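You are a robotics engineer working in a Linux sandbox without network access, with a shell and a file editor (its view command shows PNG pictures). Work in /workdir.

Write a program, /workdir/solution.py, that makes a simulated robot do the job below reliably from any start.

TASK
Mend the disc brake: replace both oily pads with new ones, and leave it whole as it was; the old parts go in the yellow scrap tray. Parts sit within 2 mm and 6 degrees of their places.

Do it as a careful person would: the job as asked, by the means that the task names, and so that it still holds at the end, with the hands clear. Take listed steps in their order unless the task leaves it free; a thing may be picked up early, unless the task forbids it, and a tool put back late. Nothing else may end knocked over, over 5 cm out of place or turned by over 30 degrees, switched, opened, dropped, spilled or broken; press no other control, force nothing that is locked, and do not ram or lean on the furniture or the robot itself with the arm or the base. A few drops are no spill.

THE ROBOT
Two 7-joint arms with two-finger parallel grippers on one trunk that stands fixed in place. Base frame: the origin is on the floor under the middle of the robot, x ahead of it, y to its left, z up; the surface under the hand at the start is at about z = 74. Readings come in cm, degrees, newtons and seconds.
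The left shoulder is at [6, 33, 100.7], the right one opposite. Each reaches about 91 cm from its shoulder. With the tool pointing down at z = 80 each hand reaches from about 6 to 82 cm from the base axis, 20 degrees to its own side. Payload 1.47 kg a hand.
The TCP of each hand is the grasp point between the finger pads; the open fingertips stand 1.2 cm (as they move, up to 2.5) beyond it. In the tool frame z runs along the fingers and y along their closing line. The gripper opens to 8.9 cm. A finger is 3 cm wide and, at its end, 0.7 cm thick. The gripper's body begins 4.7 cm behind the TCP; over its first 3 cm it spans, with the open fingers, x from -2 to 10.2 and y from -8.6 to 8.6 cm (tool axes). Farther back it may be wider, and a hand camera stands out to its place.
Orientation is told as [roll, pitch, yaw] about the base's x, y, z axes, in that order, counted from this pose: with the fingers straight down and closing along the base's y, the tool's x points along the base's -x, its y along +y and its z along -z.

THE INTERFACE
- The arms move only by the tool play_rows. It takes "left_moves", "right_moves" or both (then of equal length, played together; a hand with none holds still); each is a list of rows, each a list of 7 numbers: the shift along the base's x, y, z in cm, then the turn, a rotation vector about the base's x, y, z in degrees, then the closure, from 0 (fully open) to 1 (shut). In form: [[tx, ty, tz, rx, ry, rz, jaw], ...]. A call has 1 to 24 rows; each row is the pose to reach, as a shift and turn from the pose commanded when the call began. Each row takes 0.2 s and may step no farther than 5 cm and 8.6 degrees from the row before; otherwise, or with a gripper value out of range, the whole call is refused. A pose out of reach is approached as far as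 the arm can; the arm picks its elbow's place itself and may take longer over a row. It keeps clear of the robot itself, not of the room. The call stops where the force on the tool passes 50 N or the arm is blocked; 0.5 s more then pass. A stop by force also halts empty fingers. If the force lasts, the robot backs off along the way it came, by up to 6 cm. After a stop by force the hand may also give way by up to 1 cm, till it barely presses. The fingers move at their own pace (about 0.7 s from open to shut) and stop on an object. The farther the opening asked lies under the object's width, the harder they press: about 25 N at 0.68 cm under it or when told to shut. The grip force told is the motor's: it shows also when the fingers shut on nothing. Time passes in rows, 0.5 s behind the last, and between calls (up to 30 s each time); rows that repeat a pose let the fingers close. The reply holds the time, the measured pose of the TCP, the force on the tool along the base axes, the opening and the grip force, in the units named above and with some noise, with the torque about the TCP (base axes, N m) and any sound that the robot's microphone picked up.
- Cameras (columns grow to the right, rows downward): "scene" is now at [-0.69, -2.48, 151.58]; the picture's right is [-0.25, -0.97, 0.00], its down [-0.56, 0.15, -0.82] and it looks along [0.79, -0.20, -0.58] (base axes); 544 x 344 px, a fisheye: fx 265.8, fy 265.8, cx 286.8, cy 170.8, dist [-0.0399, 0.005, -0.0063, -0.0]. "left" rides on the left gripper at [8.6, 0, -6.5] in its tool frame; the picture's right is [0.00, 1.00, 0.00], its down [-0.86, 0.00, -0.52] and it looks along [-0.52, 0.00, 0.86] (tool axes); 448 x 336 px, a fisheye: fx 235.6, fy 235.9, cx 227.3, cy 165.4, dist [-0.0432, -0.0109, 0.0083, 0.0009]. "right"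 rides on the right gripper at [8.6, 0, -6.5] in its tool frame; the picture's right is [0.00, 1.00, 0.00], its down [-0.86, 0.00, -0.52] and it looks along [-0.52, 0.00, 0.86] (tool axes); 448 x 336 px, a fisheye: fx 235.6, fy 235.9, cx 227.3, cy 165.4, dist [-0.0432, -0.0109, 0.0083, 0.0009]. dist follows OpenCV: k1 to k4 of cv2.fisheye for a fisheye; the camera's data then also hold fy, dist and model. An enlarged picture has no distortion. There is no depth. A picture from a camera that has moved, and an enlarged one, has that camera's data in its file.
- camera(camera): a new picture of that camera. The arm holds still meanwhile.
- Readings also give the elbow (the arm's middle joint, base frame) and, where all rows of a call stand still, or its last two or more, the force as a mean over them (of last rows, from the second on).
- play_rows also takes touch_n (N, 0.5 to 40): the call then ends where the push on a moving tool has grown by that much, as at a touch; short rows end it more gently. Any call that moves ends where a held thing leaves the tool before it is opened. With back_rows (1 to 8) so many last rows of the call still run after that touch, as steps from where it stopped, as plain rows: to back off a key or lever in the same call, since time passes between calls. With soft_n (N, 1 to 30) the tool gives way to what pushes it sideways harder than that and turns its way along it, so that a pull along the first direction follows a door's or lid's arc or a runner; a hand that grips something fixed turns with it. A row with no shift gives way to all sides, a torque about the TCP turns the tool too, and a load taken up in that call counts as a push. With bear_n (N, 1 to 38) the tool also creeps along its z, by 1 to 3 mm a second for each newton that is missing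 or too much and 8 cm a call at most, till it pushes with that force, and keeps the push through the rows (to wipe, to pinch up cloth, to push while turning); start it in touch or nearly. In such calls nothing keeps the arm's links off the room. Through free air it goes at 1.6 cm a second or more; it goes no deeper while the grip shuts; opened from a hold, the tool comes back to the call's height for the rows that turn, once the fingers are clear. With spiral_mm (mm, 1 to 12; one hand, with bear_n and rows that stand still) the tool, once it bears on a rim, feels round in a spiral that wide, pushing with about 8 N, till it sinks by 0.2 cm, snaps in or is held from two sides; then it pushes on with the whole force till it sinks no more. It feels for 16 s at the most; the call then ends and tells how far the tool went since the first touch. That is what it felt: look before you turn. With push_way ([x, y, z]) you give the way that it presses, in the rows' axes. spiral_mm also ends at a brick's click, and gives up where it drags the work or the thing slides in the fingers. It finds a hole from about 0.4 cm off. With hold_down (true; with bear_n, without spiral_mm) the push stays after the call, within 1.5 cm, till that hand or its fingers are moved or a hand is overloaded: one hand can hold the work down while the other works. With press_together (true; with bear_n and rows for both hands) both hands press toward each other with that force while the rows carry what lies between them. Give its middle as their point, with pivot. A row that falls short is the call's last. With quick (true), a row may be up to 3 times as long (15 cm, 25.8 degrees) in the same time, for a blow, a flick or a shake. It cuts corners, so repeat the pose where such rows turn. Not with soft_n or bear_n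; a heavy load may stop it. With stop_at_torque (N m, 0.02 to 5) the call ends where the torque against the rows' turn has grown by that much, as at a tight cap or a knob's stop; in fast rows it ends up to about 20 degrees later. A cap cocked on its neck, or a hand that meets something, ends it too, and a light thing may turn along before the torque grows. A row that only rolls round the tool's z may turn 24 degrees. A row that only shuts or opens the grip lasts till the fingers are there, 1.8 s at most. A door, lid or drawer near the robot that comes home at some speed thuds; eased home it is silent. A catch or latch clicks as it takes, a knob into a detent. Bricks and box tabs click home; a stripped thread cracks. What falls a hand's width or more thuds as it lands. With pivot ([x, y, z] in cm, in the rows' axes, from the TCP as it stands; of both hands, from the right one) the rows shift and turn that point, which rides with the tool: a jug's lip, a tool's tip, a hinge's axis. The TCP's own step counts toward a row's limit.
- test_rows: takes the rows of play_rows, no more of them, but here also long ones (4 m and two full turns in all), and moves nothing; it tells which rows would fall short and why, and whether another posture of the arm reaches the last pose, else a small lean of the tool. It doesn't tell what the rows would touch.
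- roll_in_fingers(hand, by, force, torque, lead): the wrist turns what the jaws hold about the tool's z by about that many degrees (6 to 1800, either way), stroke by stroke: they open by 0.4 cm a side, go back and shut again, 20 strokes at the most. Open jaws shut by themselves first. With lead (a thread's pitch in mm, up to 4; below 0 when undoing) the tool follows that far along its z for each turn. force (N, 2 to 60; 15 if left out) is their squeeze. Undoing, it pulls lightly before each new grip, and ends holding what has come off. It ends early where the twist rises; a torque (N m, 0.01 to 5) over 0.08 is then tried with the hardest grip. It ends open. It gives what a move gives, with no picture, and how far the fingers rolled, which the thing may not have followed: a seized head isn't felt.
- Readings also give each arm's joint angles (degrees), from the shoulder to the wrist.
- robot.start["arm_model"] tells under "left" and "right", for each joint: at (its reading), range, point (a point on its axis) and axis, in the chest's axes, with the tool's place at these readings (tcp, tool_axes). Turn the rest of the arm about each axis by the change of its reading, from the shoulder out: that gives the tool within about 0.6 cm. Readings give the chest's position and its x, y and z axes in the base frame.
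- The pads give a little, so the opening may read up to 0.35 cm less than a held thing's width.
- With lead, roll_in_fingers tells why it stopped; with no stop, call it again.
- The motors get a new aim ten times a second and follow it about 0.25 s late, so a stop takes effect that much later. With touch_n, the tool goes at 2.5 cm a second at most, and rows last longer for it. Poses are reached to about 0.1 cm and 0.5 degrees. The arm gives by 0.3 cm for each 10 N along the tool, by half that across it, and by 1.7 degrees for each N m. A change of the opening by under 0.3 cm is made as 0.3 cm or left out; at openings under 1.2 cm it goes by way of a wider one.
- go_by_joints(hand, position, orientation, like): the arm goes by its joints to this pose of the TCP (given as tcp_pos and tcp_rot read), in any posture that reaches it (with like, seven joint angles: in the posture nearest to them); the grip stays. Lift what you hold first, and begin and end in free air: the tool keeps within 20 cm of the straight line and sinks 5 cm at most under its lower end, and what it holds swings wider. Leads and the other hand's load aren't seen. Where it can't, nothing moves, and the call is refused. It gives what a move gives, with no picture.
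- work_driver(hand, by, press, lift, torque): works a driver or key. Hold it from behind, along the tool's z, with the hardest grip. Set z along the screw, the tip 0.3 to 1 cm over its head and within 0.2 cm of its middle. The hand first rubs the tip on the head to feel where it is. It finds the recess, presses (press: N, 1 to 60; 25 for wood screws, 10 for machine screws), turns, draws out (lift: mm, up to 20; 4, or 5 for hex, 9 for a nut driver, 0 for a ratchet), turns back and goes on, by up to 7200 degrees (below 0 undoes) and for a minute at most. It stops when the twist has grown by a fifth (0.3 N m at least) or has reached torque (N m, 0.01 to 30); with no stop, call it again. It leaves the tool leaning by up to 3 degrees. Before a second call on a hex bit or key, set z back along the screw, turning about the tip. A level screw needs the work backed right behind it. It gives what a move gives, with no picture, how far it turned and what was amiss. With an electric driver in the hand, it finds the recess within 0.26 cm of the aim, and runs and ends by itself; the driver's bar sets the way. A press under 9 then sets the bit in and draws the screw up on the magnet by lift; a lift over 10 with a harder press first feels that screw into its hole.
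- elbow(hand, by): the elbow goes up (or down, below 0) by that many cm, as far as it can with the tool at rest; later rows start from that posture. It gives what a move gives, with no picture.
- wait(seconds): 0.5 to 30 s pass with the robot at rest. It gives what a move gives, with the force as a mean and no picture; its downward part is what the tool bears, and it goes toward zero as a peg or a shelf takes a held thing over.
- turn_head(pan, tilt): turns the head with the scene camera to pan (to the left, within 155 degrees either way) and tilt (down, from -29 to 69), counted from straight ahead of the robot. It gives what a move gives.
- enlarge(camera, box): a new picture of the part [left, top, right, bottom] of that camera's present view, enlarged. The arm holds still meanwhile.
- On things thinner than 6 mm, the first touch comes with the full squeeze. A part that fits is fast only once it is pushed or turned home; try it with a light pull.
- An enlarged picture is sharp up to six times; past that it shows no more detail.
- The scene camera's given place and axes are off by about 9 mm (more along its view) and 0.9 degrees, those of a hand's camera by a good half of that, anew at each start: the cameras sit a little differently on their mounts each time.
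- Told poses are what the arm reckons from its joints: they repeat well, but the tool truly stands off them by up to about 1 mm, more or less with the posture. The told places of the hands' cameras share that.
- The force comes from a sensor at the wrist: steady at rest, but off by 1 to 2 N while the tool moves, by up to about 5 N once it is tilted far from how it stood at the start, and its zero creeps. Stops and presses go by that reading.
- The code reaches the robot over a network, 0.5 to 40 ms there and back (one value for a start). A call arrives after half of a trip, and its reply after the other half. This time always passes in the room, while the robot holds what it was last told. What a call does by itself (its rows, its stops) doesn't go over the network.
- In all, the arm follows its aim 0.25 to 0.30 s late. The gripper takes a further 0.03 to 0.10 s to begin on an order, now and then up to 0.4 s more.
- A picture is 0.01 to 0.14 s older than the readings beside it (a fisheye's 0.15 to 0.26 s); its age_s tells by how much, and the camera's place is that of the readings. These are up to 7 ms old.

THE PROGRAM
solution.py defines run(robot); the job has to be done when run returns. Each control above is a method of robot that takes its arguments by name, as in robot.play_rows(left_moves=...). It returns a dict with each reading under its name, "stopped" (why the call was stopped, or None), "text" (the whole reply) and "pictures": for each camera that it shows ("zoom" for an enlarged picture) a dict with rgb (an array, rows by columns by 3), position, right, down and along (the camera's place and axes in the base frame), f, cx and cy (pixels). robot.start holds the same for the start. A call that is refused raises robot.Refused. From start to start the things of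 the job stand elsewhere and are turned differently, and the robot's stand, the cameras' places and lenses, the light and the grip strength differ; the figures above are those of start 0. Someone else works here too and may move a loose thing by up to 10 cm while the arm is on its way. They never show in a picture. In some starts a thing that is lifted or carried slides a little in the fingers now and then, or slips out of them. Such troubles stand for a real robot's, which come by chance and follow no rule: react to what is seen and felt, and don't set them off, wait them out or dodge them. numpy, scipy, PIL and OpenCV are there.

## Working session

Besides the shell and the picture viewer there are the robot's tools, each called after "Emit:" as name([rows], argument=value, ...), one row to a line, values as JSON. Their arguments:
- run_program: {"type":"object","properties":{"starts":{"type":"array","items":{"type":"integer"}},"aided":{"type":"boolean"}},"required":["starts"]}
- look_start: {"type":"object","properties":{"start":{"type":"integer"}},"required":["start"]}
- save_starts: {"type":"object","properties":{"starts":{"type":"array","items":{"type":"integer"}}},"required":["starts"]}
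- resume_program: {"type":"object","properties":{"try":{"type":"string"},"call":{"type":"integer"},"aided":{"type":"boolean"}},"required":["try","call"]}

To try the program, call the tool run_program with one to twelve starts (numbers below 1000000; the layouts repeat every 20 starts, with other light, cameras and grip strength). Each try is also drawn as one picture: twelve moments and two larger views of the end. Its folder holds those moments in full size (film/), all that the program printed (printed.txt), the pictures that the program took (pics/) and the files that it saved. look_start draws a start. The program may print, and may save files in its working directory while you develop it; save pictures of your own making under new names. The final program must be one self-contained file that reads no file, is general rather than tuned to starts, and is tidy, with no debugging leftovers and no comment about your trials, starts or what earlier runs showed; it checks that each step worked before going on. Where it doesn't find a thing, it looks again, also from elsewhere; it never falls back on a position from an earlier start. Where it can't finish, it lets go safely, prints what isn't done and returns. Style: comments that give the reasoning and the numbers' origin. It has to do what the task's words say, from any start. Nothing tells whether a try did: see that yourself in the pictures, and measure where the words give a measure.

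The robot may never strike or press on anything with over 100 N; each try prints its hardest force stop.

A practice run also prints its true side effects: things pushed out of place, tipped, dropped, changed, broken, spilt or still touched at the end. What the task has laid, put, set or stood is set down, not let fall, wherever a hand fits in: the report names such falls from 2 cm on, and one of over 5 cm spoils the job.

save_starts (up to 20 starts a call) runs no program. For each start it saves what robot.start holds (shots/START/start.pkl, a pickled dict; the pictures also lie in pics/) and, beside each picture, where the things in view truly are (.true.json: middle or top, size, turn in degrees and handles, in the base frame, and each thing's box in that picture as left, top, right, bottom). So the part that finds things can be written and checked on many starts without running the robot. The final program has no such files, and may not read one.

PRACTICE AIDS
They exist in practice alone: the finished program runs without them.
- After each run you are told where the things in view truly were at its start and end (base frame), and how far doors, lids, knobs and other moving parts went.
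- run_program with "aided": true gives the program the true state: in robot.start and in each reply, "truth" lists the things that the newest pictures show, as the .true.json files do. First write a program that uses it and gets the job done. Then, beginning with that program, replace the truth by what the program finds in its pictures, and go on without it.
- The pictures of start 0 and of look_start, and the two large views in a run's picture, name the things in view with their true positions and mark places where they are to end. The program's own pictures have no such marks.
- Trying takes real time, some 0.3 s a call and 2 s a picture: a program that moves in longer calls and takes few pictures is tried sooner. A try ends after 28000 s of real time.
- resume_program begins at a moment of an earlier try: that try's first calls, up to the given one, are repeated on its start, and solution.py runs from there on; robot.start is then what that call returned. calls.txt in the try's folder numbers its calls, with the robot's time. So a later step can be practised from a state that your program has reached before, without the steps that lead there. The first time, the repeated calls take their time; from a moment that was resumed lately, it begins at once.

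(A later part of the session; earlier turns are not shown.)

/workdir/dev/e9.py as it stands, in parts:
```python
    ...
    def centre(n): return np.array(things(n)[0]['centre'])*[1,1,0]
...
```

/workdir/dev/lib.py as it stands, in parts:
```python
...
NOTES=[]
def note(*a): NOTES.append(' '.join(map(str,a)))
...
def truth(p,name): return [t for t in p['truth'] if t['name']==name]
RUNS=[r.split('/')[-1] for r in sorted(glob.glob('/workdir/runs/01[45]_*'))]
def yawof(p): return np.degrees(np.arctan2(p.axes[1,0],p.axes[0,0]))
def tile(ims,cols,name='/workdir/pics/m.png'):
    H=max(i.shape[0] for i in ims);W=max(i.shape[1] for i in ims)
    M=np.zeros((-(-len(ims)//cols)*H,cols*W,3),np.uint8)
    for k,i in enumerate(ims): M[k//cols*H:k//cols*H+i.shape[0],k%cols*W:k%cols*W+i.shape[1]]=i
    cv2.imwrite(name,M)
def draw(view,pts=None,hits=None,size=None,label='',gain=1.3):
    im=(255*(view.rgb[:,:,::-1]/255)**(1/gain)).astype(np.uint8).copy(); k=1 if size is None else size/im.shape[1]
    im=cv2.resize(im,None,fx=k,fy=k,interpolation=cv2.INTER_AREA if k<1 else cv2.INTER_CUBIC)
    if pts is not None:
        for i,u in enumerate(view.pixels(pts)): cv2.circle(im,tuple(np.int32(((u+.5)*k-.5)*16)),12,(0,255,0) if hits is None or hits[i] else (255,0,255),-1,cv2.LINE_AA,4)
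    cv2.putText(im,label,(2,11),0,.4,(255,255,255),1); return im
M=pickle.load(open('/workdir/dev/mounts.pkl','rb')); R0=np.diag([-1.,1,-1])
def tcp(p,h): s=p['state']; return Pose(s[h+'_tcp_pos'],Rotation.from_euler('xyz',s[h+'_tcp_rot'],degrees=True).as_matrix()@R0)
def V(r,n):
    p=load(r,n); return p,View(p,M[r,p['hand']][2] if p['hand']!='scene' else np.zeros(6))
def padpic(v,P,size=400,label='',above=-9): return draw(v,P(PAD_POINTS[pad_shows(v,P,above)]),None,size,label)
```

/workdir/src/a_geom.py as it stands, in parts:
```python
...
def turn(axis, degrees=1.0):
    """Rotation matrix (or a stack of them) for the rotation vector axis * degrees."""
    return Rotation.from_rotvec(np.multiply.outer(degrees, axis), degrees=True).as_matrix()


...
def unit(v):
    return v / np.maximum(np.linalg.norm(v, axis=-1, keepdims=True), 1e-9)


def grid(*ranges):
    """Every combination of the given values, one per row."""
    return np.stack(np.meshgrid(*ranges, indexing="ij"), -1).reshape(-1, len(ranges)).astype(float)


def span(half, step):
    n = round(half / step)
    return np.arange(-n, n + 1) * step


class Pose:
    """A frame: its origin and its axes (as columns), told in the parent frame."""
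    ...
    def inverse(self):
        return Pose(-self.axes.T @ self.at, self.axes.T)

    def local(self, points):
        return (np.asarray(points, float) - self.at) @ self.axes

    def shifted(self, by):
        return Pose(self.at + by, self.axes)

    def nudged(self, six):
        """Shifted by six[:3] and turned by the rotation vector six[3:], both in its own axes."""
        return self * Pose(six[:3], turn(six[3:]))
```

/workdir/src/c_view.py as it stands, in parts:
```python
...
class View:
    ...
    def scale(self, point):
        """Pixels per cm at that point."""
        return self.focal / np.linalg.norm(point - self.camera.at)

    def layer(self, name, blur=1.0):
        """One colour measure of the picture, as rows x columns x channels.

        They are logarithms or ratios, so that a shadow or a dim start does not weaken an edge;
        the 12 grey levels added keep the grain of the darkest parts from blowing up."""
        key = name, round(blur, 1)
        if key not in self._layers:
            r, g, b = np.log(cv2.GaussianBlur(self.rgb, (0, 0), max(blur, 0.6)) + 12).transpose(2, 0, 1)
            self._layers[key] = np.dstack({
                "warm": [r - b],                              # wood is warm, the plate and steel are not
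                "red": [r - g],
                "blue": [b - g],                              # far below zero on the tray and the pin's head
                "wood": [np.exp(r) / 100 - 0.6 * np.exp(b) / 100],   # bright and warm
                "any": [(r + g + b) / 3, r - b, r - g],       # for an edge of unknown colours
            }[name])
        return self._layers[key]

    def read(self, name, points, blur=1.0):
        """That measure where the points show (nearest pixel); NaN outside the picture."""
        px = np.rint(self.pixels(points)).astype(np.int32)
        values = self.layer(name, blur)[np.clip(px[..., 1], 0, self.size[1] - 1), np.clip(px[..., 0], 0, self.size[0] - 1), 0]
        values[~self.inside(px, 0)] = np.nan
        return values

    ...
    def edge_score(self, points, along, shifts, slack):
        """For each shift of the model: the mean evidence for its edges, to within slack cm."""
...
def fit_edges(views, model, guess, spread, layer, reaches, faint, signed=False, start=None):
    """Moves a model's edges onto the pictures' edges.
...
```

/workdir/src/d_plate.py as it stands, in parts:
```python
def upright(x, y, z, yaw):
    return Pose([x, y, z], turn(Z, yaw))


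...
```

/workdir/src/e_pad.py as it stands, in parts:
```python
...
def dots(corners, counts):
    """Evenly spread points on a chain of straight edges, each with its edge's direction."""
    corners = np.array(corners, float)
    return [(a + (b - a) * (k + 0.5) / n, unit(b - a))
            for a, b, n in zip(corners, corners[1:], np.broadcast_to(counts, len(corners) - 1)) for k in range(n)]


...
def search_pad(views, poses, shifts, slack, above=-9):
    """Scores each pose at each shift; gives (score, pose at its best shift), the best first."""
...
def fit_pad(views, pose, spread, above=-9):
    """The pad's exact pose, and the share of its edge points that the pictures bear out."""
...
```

```bash
cd /workdir; cat > src/f_pin.py <<'E'
# The pin's own frame: origin in the middle of its head, Y along the shaft. (y, radius) of its profile:
PIN_PROFILE = np.array([(0.565, 0.14), (3.75, 0.14), (4.135, 0.03)])
HEAD_HALF, HEAD_RADIUS, PIN_TIP = 0.565, 0.5, 4.135
PIN_HEIGHT, PIN_HOME = 6.38, -2.185          # in the stand's frame: the holes' axis, and the head when home


def pin_edges(pose, eye):
    """The outline of the shaft and the cone as seen from eye."""
    across = unit(np.cross(Y, pose.local(eye)))
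    marks = [mark for side in (-1, 1) for mark in dots([y * Y + side * r * across for y, r in PIN_PROFILE], (30, 8))]
    marks += dots([PIN_TIP * Y - 0.03 * across, PIN_TIP * Y + 0.03 * across], 3)
    points, along = (np.array(column) for column in zip(*marks))
    return pose(points), along @ pose.axes.T


def find_pin(views, near, pivot):
    """The held pin's pose from two cameras. It may have shifted, or swung about the jaws' axis, pivot."""
    shifts = grid(span(0.4, 0.05), span(0.4, 0.1), span(0.4, 0.05)) @ near.axes.T
    best = -1, near
    for swing in span(16, 2):
        pose = Pose(near.at, turn(pivot, swing) @ near.axes)
        score = sum(view.edge_score(*pin_edges(pose, view.camera.at), shifts, 0.04) for view in views)
        if score.max() > best[0]:
            best = score.max(), pose.shifted(shifts[score.argmax()])

    def model(x, i):
        return views[i].camera, *pin_edges(best[1].nudged(x), views[i].camera.at), None

    x, hits = fit_edges(views, model, np.zeros(6), np.array([0.2, 0.2, 0.2, 3, 0.01, 3]), "any", (0.08, 0.05, 0.04), FAINT_EDGE)
    note('pin score %.2f' % (best[0] / len(views)), [round(h.mean(), 2) for h in hits])  #dev
    return best[1].nudged(x), min(h.mean() for h in hits)


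def find_head(view, stand):
    """Where along the holes' axis the pin's gold head is, and how clearly it is gold."""
    ys = np.arange(-6, -1, 0.02)
    facing = unit((stand.local(view.camera.at) - PIN_HEIGHT * Z) * [1, 0, 1])
    skin = (turn(Y, span(40, 10)) @ facing) * HEAD_RADIUS + PIN_HEIGHT * Z
    gold = np.clip(-np.nan_to_num(view.read("blue", stand(ys[:, None, None] * Y + skin))).mean(1) - 0.4, 0, 0.5) / 0.5
    off = abs(ys[:, None] - ys)
    fits = ((off < HEAD_HALF) - 1.0 * (off > HEAD_HALF) * (off < 1.5 * HEAD_HALF)) @ gold * 0.02 / (2 * HEAD_HALF)
    return ys[fits.argmax()], fits.max()
E
cat > dev/v11.py <<'E'
exec(open('/workdir/dev/lib.py').read())
E_={}; ims=[]
def stand_of(r,n):
    p,v=V(r,n); c=truth(p,'brake caliper')[0]; return PLATE.fit(v,upright(*c['centre'][:2],M[r,p['hand']][0][2],0)),np.array(c['centre'])
for r in RUNS:
    for a,n in (('right0','right0'),('left0','left0'),('prepin','prepin_z'),('pliers','pliers_z'),('end','end_z')):
        try: S,C=stand_of(r,a); p,v=V(r,n)
        except FileNotFoundError: continue
        y,g=find_head(v,S); ty=truth(p,'pad pin')[0]['centre'][1]-1.785-C[1]
        E_.setdefault(n,[]).append([y-ty,g,max(find_head(v,S*upright(0,0,0,k))[1] for k in(90,180,270))])
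    try: S,C=stand_of(r,'pinR'); SL,_=stand_of(r,'pinL')
    except FileNotFoundError: continue
    p,v=V(r,'pinR_z'); q,w=V(r,'pinL_z'); T=S.inverse()*tcp(p,'right')
    if SL is None: print(NOTES[-1]); SL,_=stand_of(r,'seated1')
    v.camera=S.inverse()*v.camera; w.camera=SL.inverse()*w.camera; t=time.time()
    P,h=find_pin([v,w],Pose(T([.7,0,1.65])),T.axes[:,1]); tr=truth(p,'pad pin')[0]
    print(r[9:],(P([0,1.785,0])+[0,0,75.95]-(tr['centre']-C*[1,1,0])).round(2),P.axes[:,1].round(3),tr['tilt'],tr['yaw'],NOTES[-1],'%.1fs'%(time.time()-t))
    if len(ims)<12: ims+=[draw(u,pin_edges(P,u.camera.at)[0],None,400,r) for u in(v,w)]
for n,e in E_.items(): print('%9s'%n,np.mean(e,0).round(2),np.std(e,0).round(2),np.min(e,0).round(2),np.max(e,0).round(2))
tile(ims,4)
E
python3 dev/v11.py
```

```text
11 [ 0.12  0.07 -0.09] [-0.011  1.     0.001] 90 0.0 pin score 0.54 [np.float64(0.73), np.float64(0.86)] 1.2s
17 [ 0.01 -0.02 -0.03] [ 0.001  1.    -0.   ] 90 0.0 pin score 0.59 [np.float64(0.86), np.float64(0.89)] 1.1s
31 [ 0.15  0.03 -0.07] [-0.03   0.999  0.016] 90 0.0 pin score 0.57 [np.float64(0.91), np.float64(0.91)] 1.0s
51 [0.2  0.1  0.27] [0.043 0.995 0.094] 89 0.0 pin score 0.59 [np.float64(0.84), np.float64(0.38)] 1.1s
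21 [-0.07  0.16 -0.04] [-0.012  1.     0.002] 90 0.0 pin score 0.58 [np.float64(0.85), np.float64(0.89)] 0.9s
23 [-0.03  0.07 -0.05] [-0.006  1.     0.004] 90 0.0 pin score 0.58 [np.float64(0.62), np.float64(0.91)] 1.1s
24 [ 0.1   0.03 -0.04] [0.063 0.99  0.124] 90 0.0 pin score 0.56 [np.float64(0.89), np.float64(0.47)] 0.9s
28 [-0.02 -0.02 -0.08] [-0.016  1.     0.002] 90 0.0 pin score 0.59 [np.float64(0.9), np.float64(0.86)] 1.0s
29 [ 0.06  0.04 -0.01] [-0.003  1.     0.01 ] 90 0.0 pin score 0.58 [np.float64(0.91), np.float64(0.9)] 1.0s
32 [ 0.09 -0.08 -0.06] [-0.015  1.     0.001] 90 0.0 pin score 0.59 [np.float64(0.72), np.float64(0.86)] 1.0s
33 [ 0.11 -0.01  0.  ] [-0.009  1.    -0.002] 90 0.0 pin score 0.56 [np.float64(0.73), np.float64(0.87)] 0.9s
34 [ 0.54 -0.25  0.51] [-0.033  0.999 -0.019] 95 -3.0 pin score 0.50 [np.float64(0.65), np.float64(0.41)] 1.2s
35 [0.28 0.02 0.02] [-0.028  1.    -0.01 ] 91 0.0 pin score 0.58 [np.float64(0.77), np.float64(0.75)] 1.0s
37 [ 0.19  0.05 -0.04] [-0.025  1.     0.011] 90 0.0 pin score 0.57 [np.float64(0.63), np.float64(0.95)] 1.0s
39 [0.11 0.09 0.09] [0.045 0.994 0.103] 90 0.0 pin score 0.55 [np.float64(0.91), np.float64(0.48)] 1.1s
   right0 [-0.94  0.78  0.01] [1.4  0.02 0.03] [-3.36  0.75  0.  ] [0.   0.83 0.09]
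    left0 [-0.06  0.74  0.13] [0.31 0.   0.13] [-1.04  0.74  0.  ] [0.38 0.75 0.53]
 prepin_z [0.   0.99 0.  ] [0.03 0.01 0.  ] [-0.06  0.95  0.  ] [0.04 1.   0.  ]
 pliers_z [0.09 0.92 0.  ] [0.38 0.25 0.01] [-0.08  0.    0.  ] [1.48 0.99 0.02]
    end_z [0.08 0.92 0.01] [0.35 0.25 0.01] [-0.1  0.   0. ] [1.38 1.   0.04]
```

View /workdir/pics/m.png

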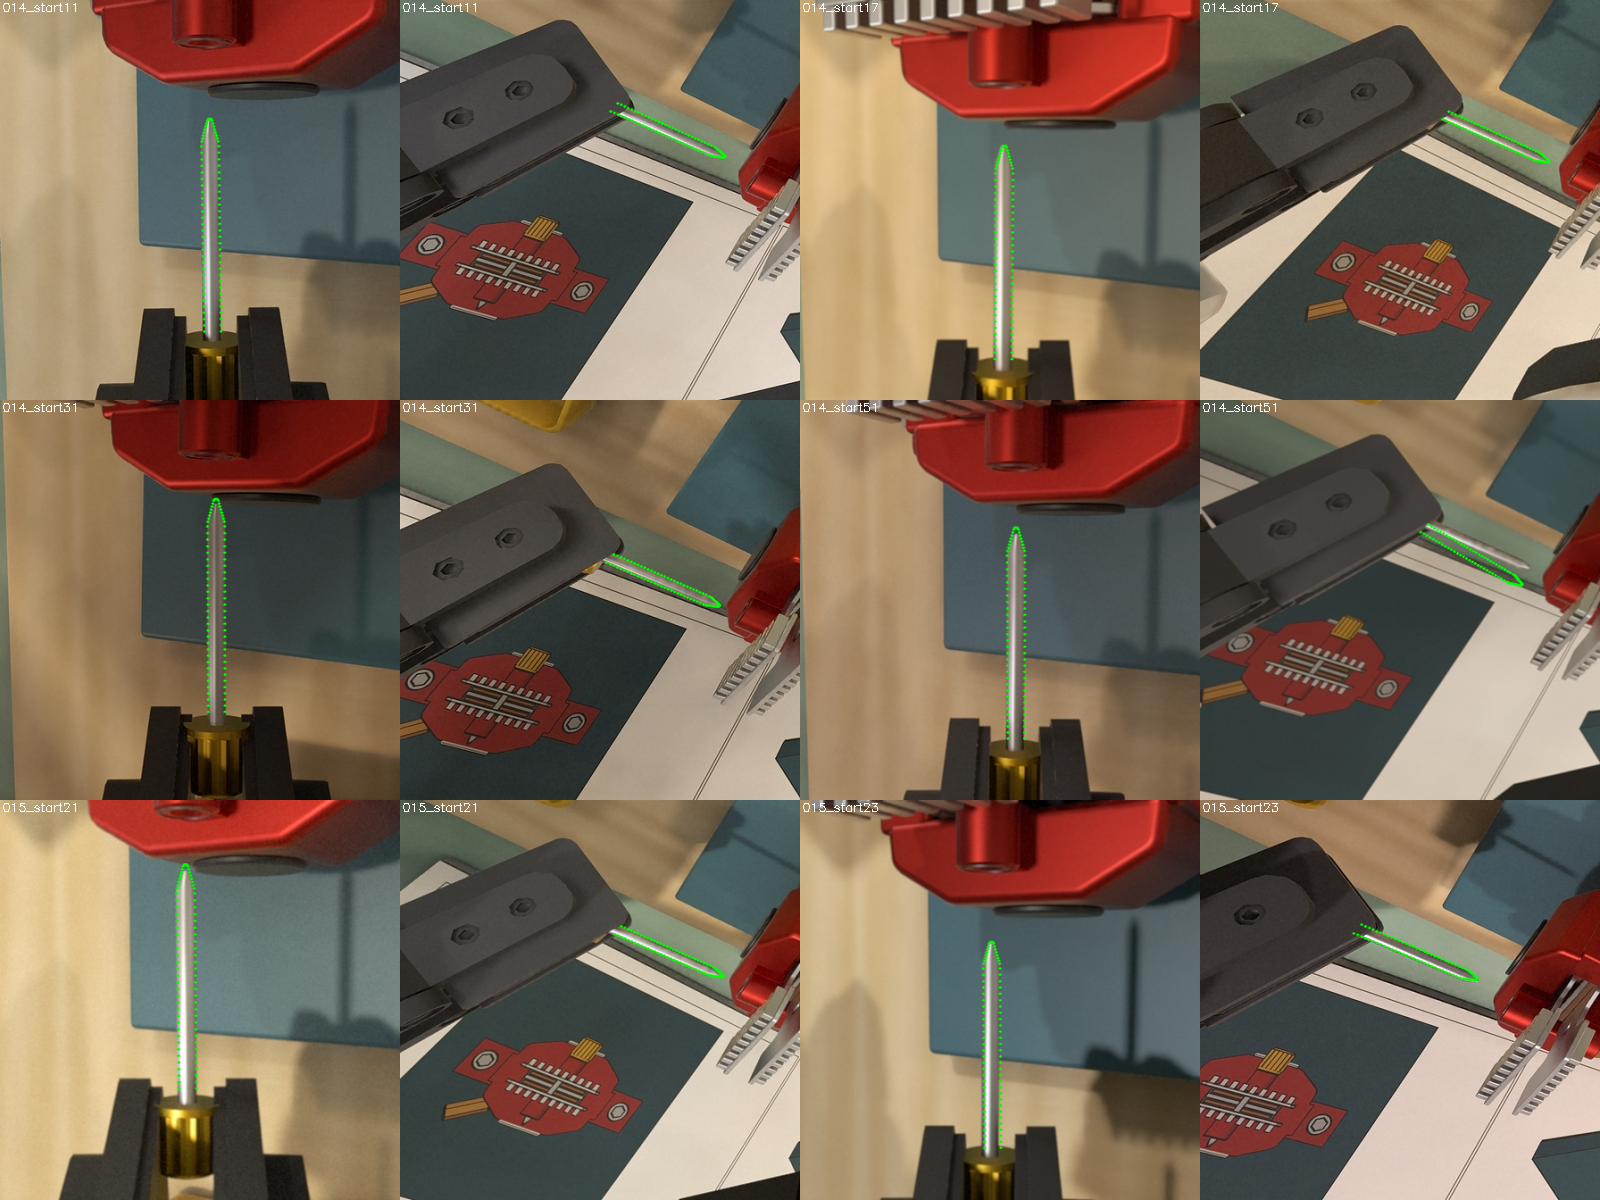

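```bash
cd /workdir; cat > src/g_spots.py <<'E'
BOARD = -1.05           # the board's top in the stand's frame


def find_spots(view, centre, reach):
    """Places of pad-sized things: patches that differ in colour from the surface around them."""
    cell = 0.2
    count = len(span(reach, cell))
    points = centre.at + grid(span(reach, cell), span(reach, cell), [0])
    odd = 0
    for name, weight in (("warm", 1.0), ("red", 1.5), ("bright", 0.4)):      # shadows change brightness alone
        plan = view.read(name, points, 0.1 * view.scale(centre.at)).reshape(count, count)
        levels = np.clip(128 + 60 * np.nan_to_num(plan - np.nanmedian(plan)), 0, 255).astype(np.uint8)
        odd = odd + np.nan_to_num(weight * (levels / 60 - cv2.medianBlur(levels, 41) / 60) + 0 * plan) ** 2
    odd = cv2.GaussianBlur(np.clip(np.sqrt(odd) / 0.2 - 0.6, 0, 1), (0, 0), 1.2 / cell)
    peaks = (odd == cv2.dilate(odd, np.ones((15, 15)))) & (odd > 0.15)
    global ODD; ODD = odd  #dev
    return [points[k] for k in sorted(np.flatnonzero(peaks), key=lambda k: -odd.flat[k])]


def find_standing_pad(view, spot, stand):
    """A pad that stands on its foot on the board within 2 cm of the spot, and how well it fits."""
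    at = np.r_[spot[:2], stand.at[2] + BOARD - PAD_FOOT]
    poses = [Pose(at, stand.axes @ turn(Z, yaw)) for yaw in range(0, 360, 10)]
    found = search_pad([view], poses, grid(span(2, 0.2), span(2, 0.2), [0]), 0.15)
    fits = []
    for _, rough in found[:4]:
        poses = [rough * upright(0, 0, 0, yaw) for yaw in span(6, 3)]
        score, pose = search_pad([view], poses, grid(span(0.55, 0.06), span(0.3, 0.06), [0]) @ rough.axes.T, 0.06)[0]
        fits.append((score, pose))
    note('standing', [round(float(f[0]), 2) for f in found[:4] + fits])  #dev
    return fit_pad([view], max(fits, key=lambda f: f[0])[1], [0.2, 0.2, 0.04, 2, 1, 3])
E
python3 - <<'E'
s=open('/workdir/src/c_view.py').read()
s=s.replace('''                "red": [r - g],\n''','''                "red": [r - g],\n                "bright": [(r + g + b) / 3],\n''')
open('/workdir/src/c_view.py','w').write(s)
s=open('/workdir/src/f_pin.py').read()
s=s.replace("np.arange(-6, -1, 0.02)","np.arange(-5.2, -1, 0.02)").replace("round(h.mean(), 2)","round(float(h.mean()), 2)")
open('/workdir/src/f_pin.py','w').write(s)
E
cat > dev/v12.py <<'E'
exec(open('/workdir/dev/lib.py').read())
ims=[]
for r in RUNS:
    p,v=V(r,'stands'); C=np.array(truth(p,'brake caliper')[0]['centre']); S=upright(*C[:2],M[r,'left'][0][2],0)
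    sp=find_spots(v,S*Pose([0,14,0]),14); s=r[9:]+str([tuple(np.round(S.local(q)[:2]).astype(int).tolist()) for q in sp])
    if len(ims)<4: ims+=[draw(v,np.array(sp),None,400),cv2.cvtColor(cv2.resize(np.uint8(ODD*255),(400,400)),cv2.COLOR_GRAY2BGR)]
    for n,y in(('new1',17),('new-1',11)):
        try: p,v=V(r,n)
        except FileNotFoundError: continue
        t=time.time(); P,h=find_standing_pad(v,S([.9,y-.7,0]),S); tr=min(truth(p,'new silver pad'),key=lambda t:np.linalg.norm(t['centre']-P.at))
        s+=f"\n    {(P([0,.07,-.445])-tr['centre']).round(2)} yaw {yawof(P):.1f} ({tr['yaw']}) {h:.2f} {NOTES[-1]} {time.time()-t:.1f}s"
        if len(ims)<12 and r in RUNS[2:]: ims.append(padpic(v,P))
    print(s)
tile(ims,4)
E
python3 dev/v12.py
```

```text
11[(6, 0), (-2, 0), (-14, 0), (-14, 20), (11, 20), (-5, 5), (0, 17), (11, 7), (0, 12)]
    [-0.1   0.17 -0.13] yaw 0.3 (-90.0) 0.76 standing [0.69, 0.54, 0.52, 0.42, 0.52, 0.47, 0.43, 0.31] 0.9s
    [-0.05  0.17 -0.1 ] yaw -179.9 (90.0) 0.94 standing [0.71, 0.56, 0.54, 0.5, 0.57, 0.48, 0.46, 0.37] 0.5s
17[(6, 0), (2, 0), (11, 21), (-14, 20), (-5, 5), (0, 17), (0, 11)]
    [ 0.12 -0.01 -0.15] yaw 0.2 (-90.0) 0.81 standing [0.68, 0.51, 0.5, 0.43, 0.52, 0.46, 0.44, 0.32] 0.7s
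    [ 0.15  0.07 -0.13] yaw -179.9 (90.0) 0.90 standing [0.6, 0.5, 0.49, 0.48, 0.54, 0.46, 0.47, 0.27] 0.6s
31[(6, 0), (-12, 22), (11, 17), (-1, 0), (-4, 5), (0, 17), (0, 11)]
    [ 0.15 -0.07 -0.03] yaw 0.2 (-90.0) 0.75 standing [0.67, 0.54, 0.53, 0.41, 0.51, 0.46, 0.44, 0.3] 0.6s
    [ 0.19 -0.08 -0.01] yaw -180.0 (90.0) 0.84 standing [0.65, 0.56, 0.54, 0.52, 0.54, 0.45, 0.46, 0.3] 0.5s
51[(6, 3), (6, 0), (-2, 0), (10, 18), (11, 21), (11, 8), (-5, 5), (-13, 21), (0, 17), (0, 11)]
    [-0.05  0.12  0.01] yaw -0.3 (-90.0) 0.77 standing [0.64, 0.48, 0.48, 0.44, 0.54, 0.47, 0.48, 0.33] 0.6s
    [-0.04  0.08  0.01] yaw 179.8 (90.0) 0.91 standing [0.68, 0.57, 0.55, 0.44, 0.57, 0.51, 0.47, 0.34] 0.6s
20[(6, 3), (2, 0), (-1, 0), (0, 17), (-12, 22), (-5, 5), (13, 21), (11, 2), (8, 21), (0, 11), (10, 14)]
    [-0.02 -0.09 -0.03] yaw -0.2 (-90.0) 0.81 standing [0.64, 0.54, 0.51, 0.41, 0.54, 0.47, 0.45, 0.28] 0.5s
21[(6, 0), (6, 3), (2, 0), (-1, 0), (-12, 22), (0, 17), (-5, 5), (13, 21), (8, 21), (0, 11)]
    [-0.02  0.01 -0.  ] yaw -0.4 (-90.0) 0.82 standing [0.58, 0.48, 0.45, 0.41, 0.53, 0.45, 0.45, 0.32] 0.6s
    [-0.02  0.05  0.02] yaw 179.7 (90.0) 0.89 standing [0.6, 0.53, 0.53, 0.46, 0.52, 0.48, 0.44, 0.21] 0.7s
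23[(6, 0), (6, 3), (3, 0), (-1, 0), (11, 17), (-12, 22), (0, 17), (-5, 5), (14, 22), (0, 11)]
    [0.08 0.11 0.04] yaw -0.2 (-90.0) 0.84 standing [0.68, 0.52, 0.51, 0.43, 0.51, 0.43, 0.43, 0.27] 0.5s
    [0.09 0.03 0.05] yaw 179.7 (90.0) 0.90 standing [0.7, 0.56, 0.53, 0.52, 0.54, 0.48, 0.44, 0.29] 0.6s
24[(6, 0), (6, 2), (-1, 0), (-11, 21), (-5, 5), (0, 17), (8, 22), (14, 21), (0, 12), (14, 0)]
    [ 0.03  0.12 -0.1 ] yaw -0.1 (-90.0) 0.75 standing [0.64, 0.53, 0.52, 0.41, 0.53, 0.46, 0.46, 0.33] 0.5s
    [ 0.02  0.15 -0.12] yaw 179.9 (90.0) 0.89 standing [0.65, 0.57, 0.55, 0.51, 0.54, 0.47, 0.45, 0.33] 0.5s
28[(6, 0), (6, 3), (14, 0), (14, 17), (-2, 0), (-14, 21), (-5, 5), (8, 21), (0, 17), (0, 11)]
    [-0.08 -0.1   0.05] yaw 0.1 (-90.0) 0.72 standing [0.66, 0.54, 0.53, 0.41, 0.53, 0.43, 0.47, 0.29] 0.5s
    [-0.1  -0.19  0.09] yaw 179.9 (90.0) 0.83 standing [0.69, 0.57, 0.54, 0.49, 0.53, 0.47, 0.45, 0.31] 0.5s
29[(7, 0), (2, 0), (11, 20), (-11, 21), (-5, 5), (0, 17), (14, 13), (11, 12), (0, 11)]
    [ 0.05 -0.07 -0.22] yaw -0.3 (-90.0) 0.76 standing [0.6, 0.48, 0.46, 0.38, 0.52, 0.46, 0.46, 0.32] 0.5s
    [ 0.05 -0.14 -0.21] yaw 179.6 (90.0) 0.90 standing [0.64, 0.52, 0.49, 0.46, 0.57, 0.5, 0.47, 0.37] 0.5s
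32[(6, 0), (6, 3), (2, 0), (12, 21), (-13, 20), (0, 17), (-5, 5), (8, 21), (0, 11)]
    [-0.09 -0.13 -0.15] yaw -0.2 (-90.0) 0.80 standing [0.59, 0.48, 0.48, 0.41, 0.51, 0.45, 0.44, 0.29] 0.6s
    [-0.07 -0.09 -0.13] yaw 179.9 (90.0) 0.86 standing [0.67, 0.55, 0.53, 0.45, 0.51, 0.46, 0.45, 0.25] 0.6s
33[(6, 0), (2, 0), (-2, 0), (-13, 21), (11, 22), (-5, 5), (0, 17), (8, 21), (0, 11)]
    [-0.14 -0.02 -0.04] yaw 0.1 (-90.0) 0.82 standing [0.64, 0.5, 0.45, 0.44, 0.54, 0.47, 0.46, 0.32] 0.5s
    [-0.07 -0.02 -0.05] yaw 179.9 (90.0) 0.85 standing [0.67, 0.57, 0.56, 0.52, 0.54, 0.48, 0.47, 0.34] 0.4s
34[(6, 2), (2, 0), (-1, 0), (14, 9), (12, 22), (-13, 21), (0, 17), (-5, 5), (8, 21), (0, 11)]
    [ 0.03  0.13 -0.09] yaw 0.0 (-90.0) 0.80 standing [0.57, 0.46, 0.44, 0.42, 0.52, 0.47, 0.45, 0.34] 0.5s
    [ 0.07  0.07 -0.06] yaw -180.0 (90.0) 0.82 standing [0.68, 0.59, 0.57, 0.49, 0.54, 0.47, 0.47, 0.28] 0.6s
35[(6, 3), (1, 0), (-14, 1), (-14, 20), (14, 0), (8, 21), (0, 17), (0, 11)]
    [ 0.05  0.13 -0.19] yaw 0.2 (-90.0) 0.76 standing [0.63, 0.54, 0.51, 0.4, 0.55, 0.49, 0.46, 0.3] 0.5s
    [ 0.11  0.16 -0.16] yaw 180.0 (90.0) 0.87 standing [0.66, 0.56, 0.52, 0.5, 0.57, 0.48, 0.47, 0.32] 0.5s
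37[(6, 0), (3, 0), (-1, 0), (-12, 20), (-5, 5), (1, 17), (8, 21), (14, 20), (0, 11), (14, 0)]
    [ 0.16  0.08 -0.18] yaw -0.1 (-90.0) 0.75 standing [0.63, 0.53, 0.5, 0.39, 0.54, 0.47, 0.44, 0.3] 0.5s
    [ 0.14 -0.02 -0.13] yaw 179.7 (90.0) 0.87 standing [0.68, 0.55, 0.53, 0.51, 0.55, 0.49, 0.46, 0.35] 0.5s
39[(6, 0), (7, 3), (-1, 0), (-11, 22), (11, 13), (14, 18), (9, 21), (-5, 5), (11, 6), (0, 17), (0, 12)]
    [ 0.15  0.05 -0.11] yaw -0.5 (-90.0) 0.64 standing [0.61, 0.51, 0.48, 0.43, 0.52, 0.48, 0.46, 0.31] 0.7s
    [ 0.14  0.01 -0.09] yaw 179.2 (90.0) 0.89 standing [0.68, 0.58, 0.47, 0.44, 0.52, 0.48, 0.44, 0.32] 0.6s
```

View /workdir/pics/m.png

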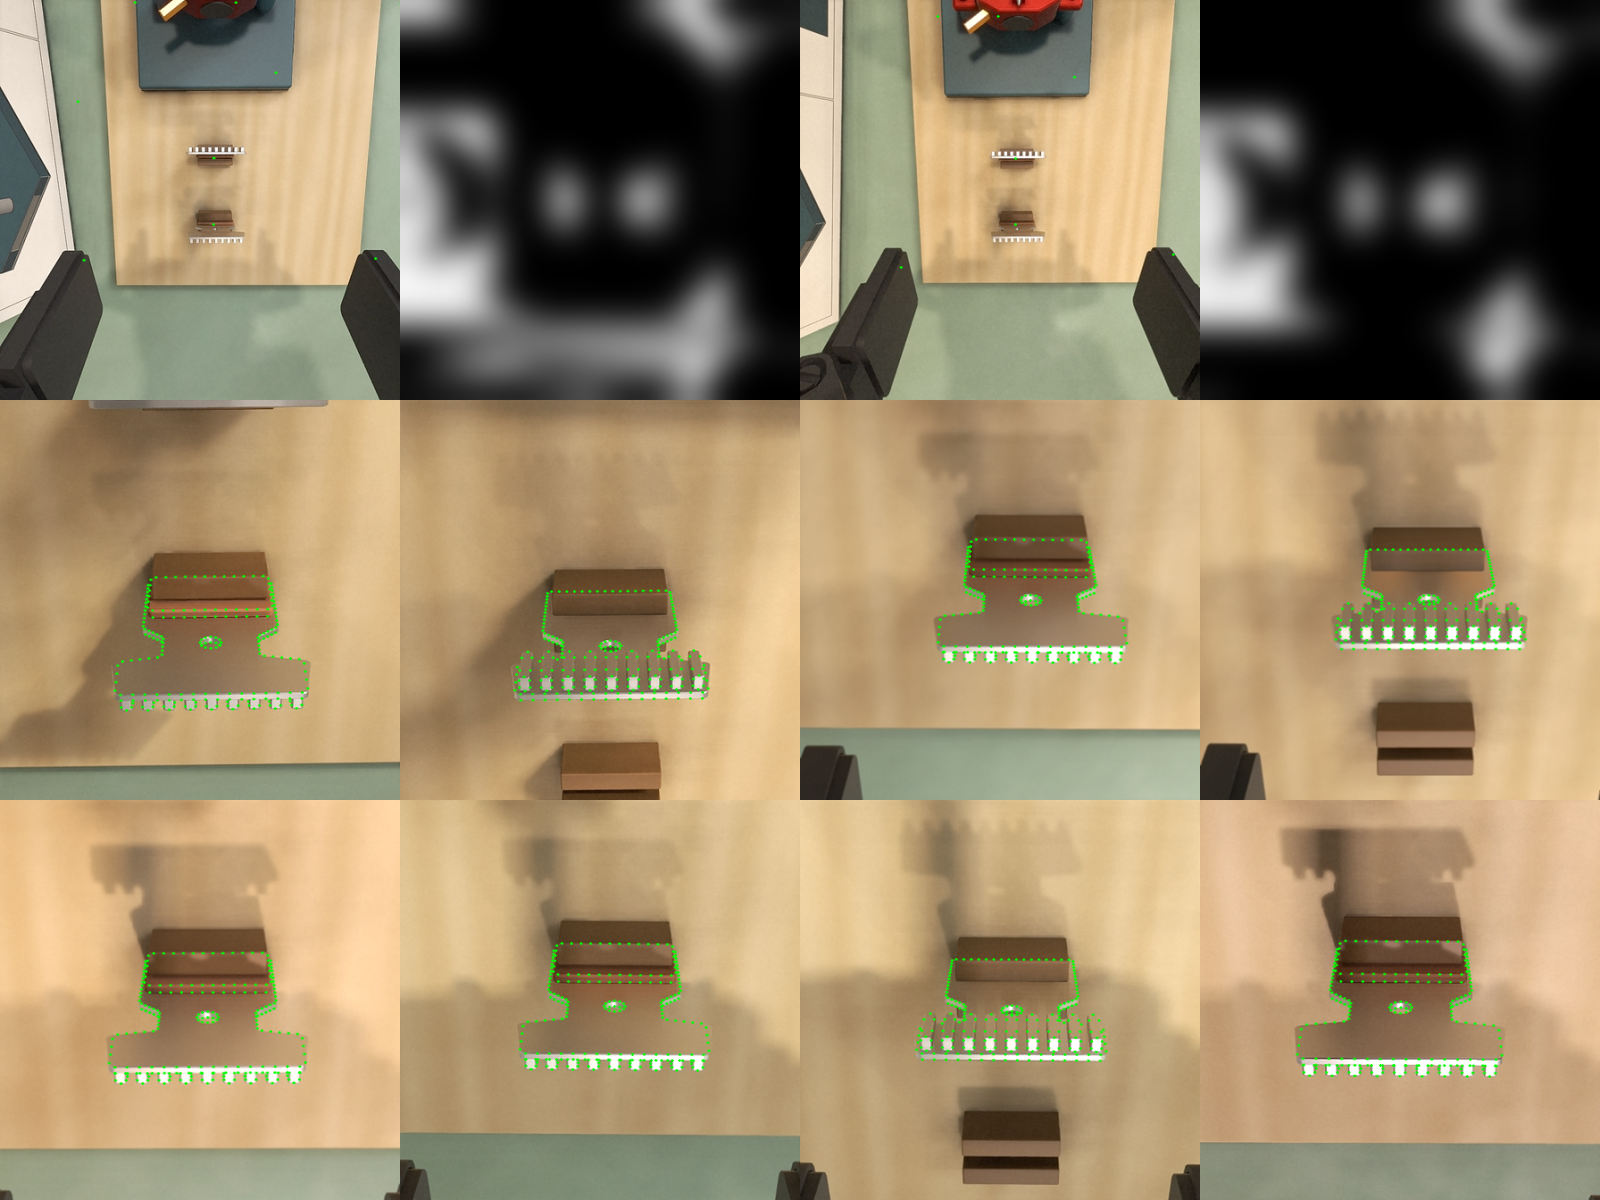

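```bash
cd /workdir; grep -h "left the tool" runs/01[56]_*/log.txt | cut -c1-420 | head -5; cat runs/015_start21/calls.txt | sed -n '1,6p;30,36p' | cut -c1-220; grep -h "pull1" runs/01[45]_*/log.txt; grep -h "MOVED" runs/01[45]_*/log.txt | head -20
```

```text
carry new l [45.57, 7.77, 90.55] F [0.0, -0.5, 0.1] w 0.0 g 22.2 stopped in row 4 (left hand): the held thing left the tool; the commanded pose is now the measured one 
carry1 l [45.53, 23.02, 90.49] F [-0.3, -0.2, -0.1] w 0.96 g 3.5 stopped in row 4 (left hand): the held thing left the tool; the commanded pose is now the measured one 
carry10 l [45.61, 6.96, 90.55] F [0.0, 0.3, 0.3] w 0.0 g 22.5 stopped in row 4 (left hand): the held thing left the tool; the commanded pose is now the measured one ['heard: thud']
carry8 l [45.48, 3.22, 90.45] F [0.3, 0.0, 0.0] w 0.0 g 16.1 stopped in row 4 (left hand): the held thing left the tool; the commanded pose is now the measured one ['heard: thud']
1 1.6 s go_by_joints
2 3.0 s go_by_joints
3 4.1 s turn_head
4 4.1 s enlarge
5 7.3 s go_by_joints
6 9.2 s play_rows
30 36.8 s go_by_joints
31 37.6 s play_rows
32 37.6 s enlarge
33 39.5 s go_by_joints
34 40.2 s play_rows
35 40.2 s enlarge
36 41.8 s play_rows
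pull1 r [45.53, 6.94, 83.71] F [3.8, 4.8, -0.4] w 1.12 g 28.0  
pull1 r [55.45, 7.12, 83.64] F [4.0, 6.4, -0.2] w 1.12 g 27.7  
pull1 r [45.39, 6.93, 83.75] F [3.4, 4.5, -0.2] w 1.13 g 27.8  
  MOVED pull1 brake caliper [-0.1 -0.4  0.  -0.2]
pull1 r [45.49, 6.97, 83.72] F [2.7, 5.1, 0.0] w 1.12 g 21.8  
pull1 r [45.5, -3.07, 83.67] F [2.7, 5.0, -0.2] w 1.09 g 28.0  
pull1 r [50.49, 1.92, 83.65] F [1.2, 4.7, 0.4] w 1.09 g 27.6  
pull1 r [50.45, -2.99, 83.69] F [0.1, 4.9, 0.3] w 1.08 g 27.8  
pull1 r [50.44, 6.91, 83.74] F [3.5, 6.4, 0.2] w 1.12 g 26.3  
pull1 r [45.45, 1.88, 83.66] F [2.5, 4.7, 0.3] w 1.09 g 28.3  
pull1 r [45.5, -7.92, 83.7] F [3.3, 5.9, -0.2] w 1.08 g 27.5  
pull1 r [55.5, -7.93, 83.7] F [4.9, 5.9, 1.1] w 1.12 g 27.7  
pull1 r [55.5, -2.98, 83.68] F [2.4, 5.0, 0.1] w 1.12 g 28.4  
pull1 r [45.46, -3.02, 83.74] F [2.5, 5.0, 0.0] w 1.11 g 23.3  
  MOVED pull1 brake caliper [-0.1 -0.6  0.  -0.2]
pull1 r [45.43, 1.93, 83.77] F [2.8, 5.1, 0.2] w 1.12 g 28.4  
  MOVED pull1 brake caliper [ 0.  -0.4  0.  -0.1]
pull1 r [55.43, 7.06, 83.74] F [1.8, 5.7, 0.1] w 1.12 g 28.3  
  MOVED pull1 brake caliper [ 0.  -0.4  0.  -0.2]
pull1 r [50.46, 6.98, 83.67] F [5.2, 5.3, 0.9] w 1.07 g 28.2  
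  MOVED squeeze brake caliper [-0.1  0.2  0.   0. ]
  MOVED pull1 brake caliper [-0.1 -0.4  0.  -0.2]
  MOVED pull1 brake caliper [-0.1 -0.6  0.  -0.2]
  MOVED pull1 brake caliper [ 0.  -0.4  0.  -0.1]
  MOVED pull1 brake caliper [ 0.  -0.4  0.  -0.2]
```

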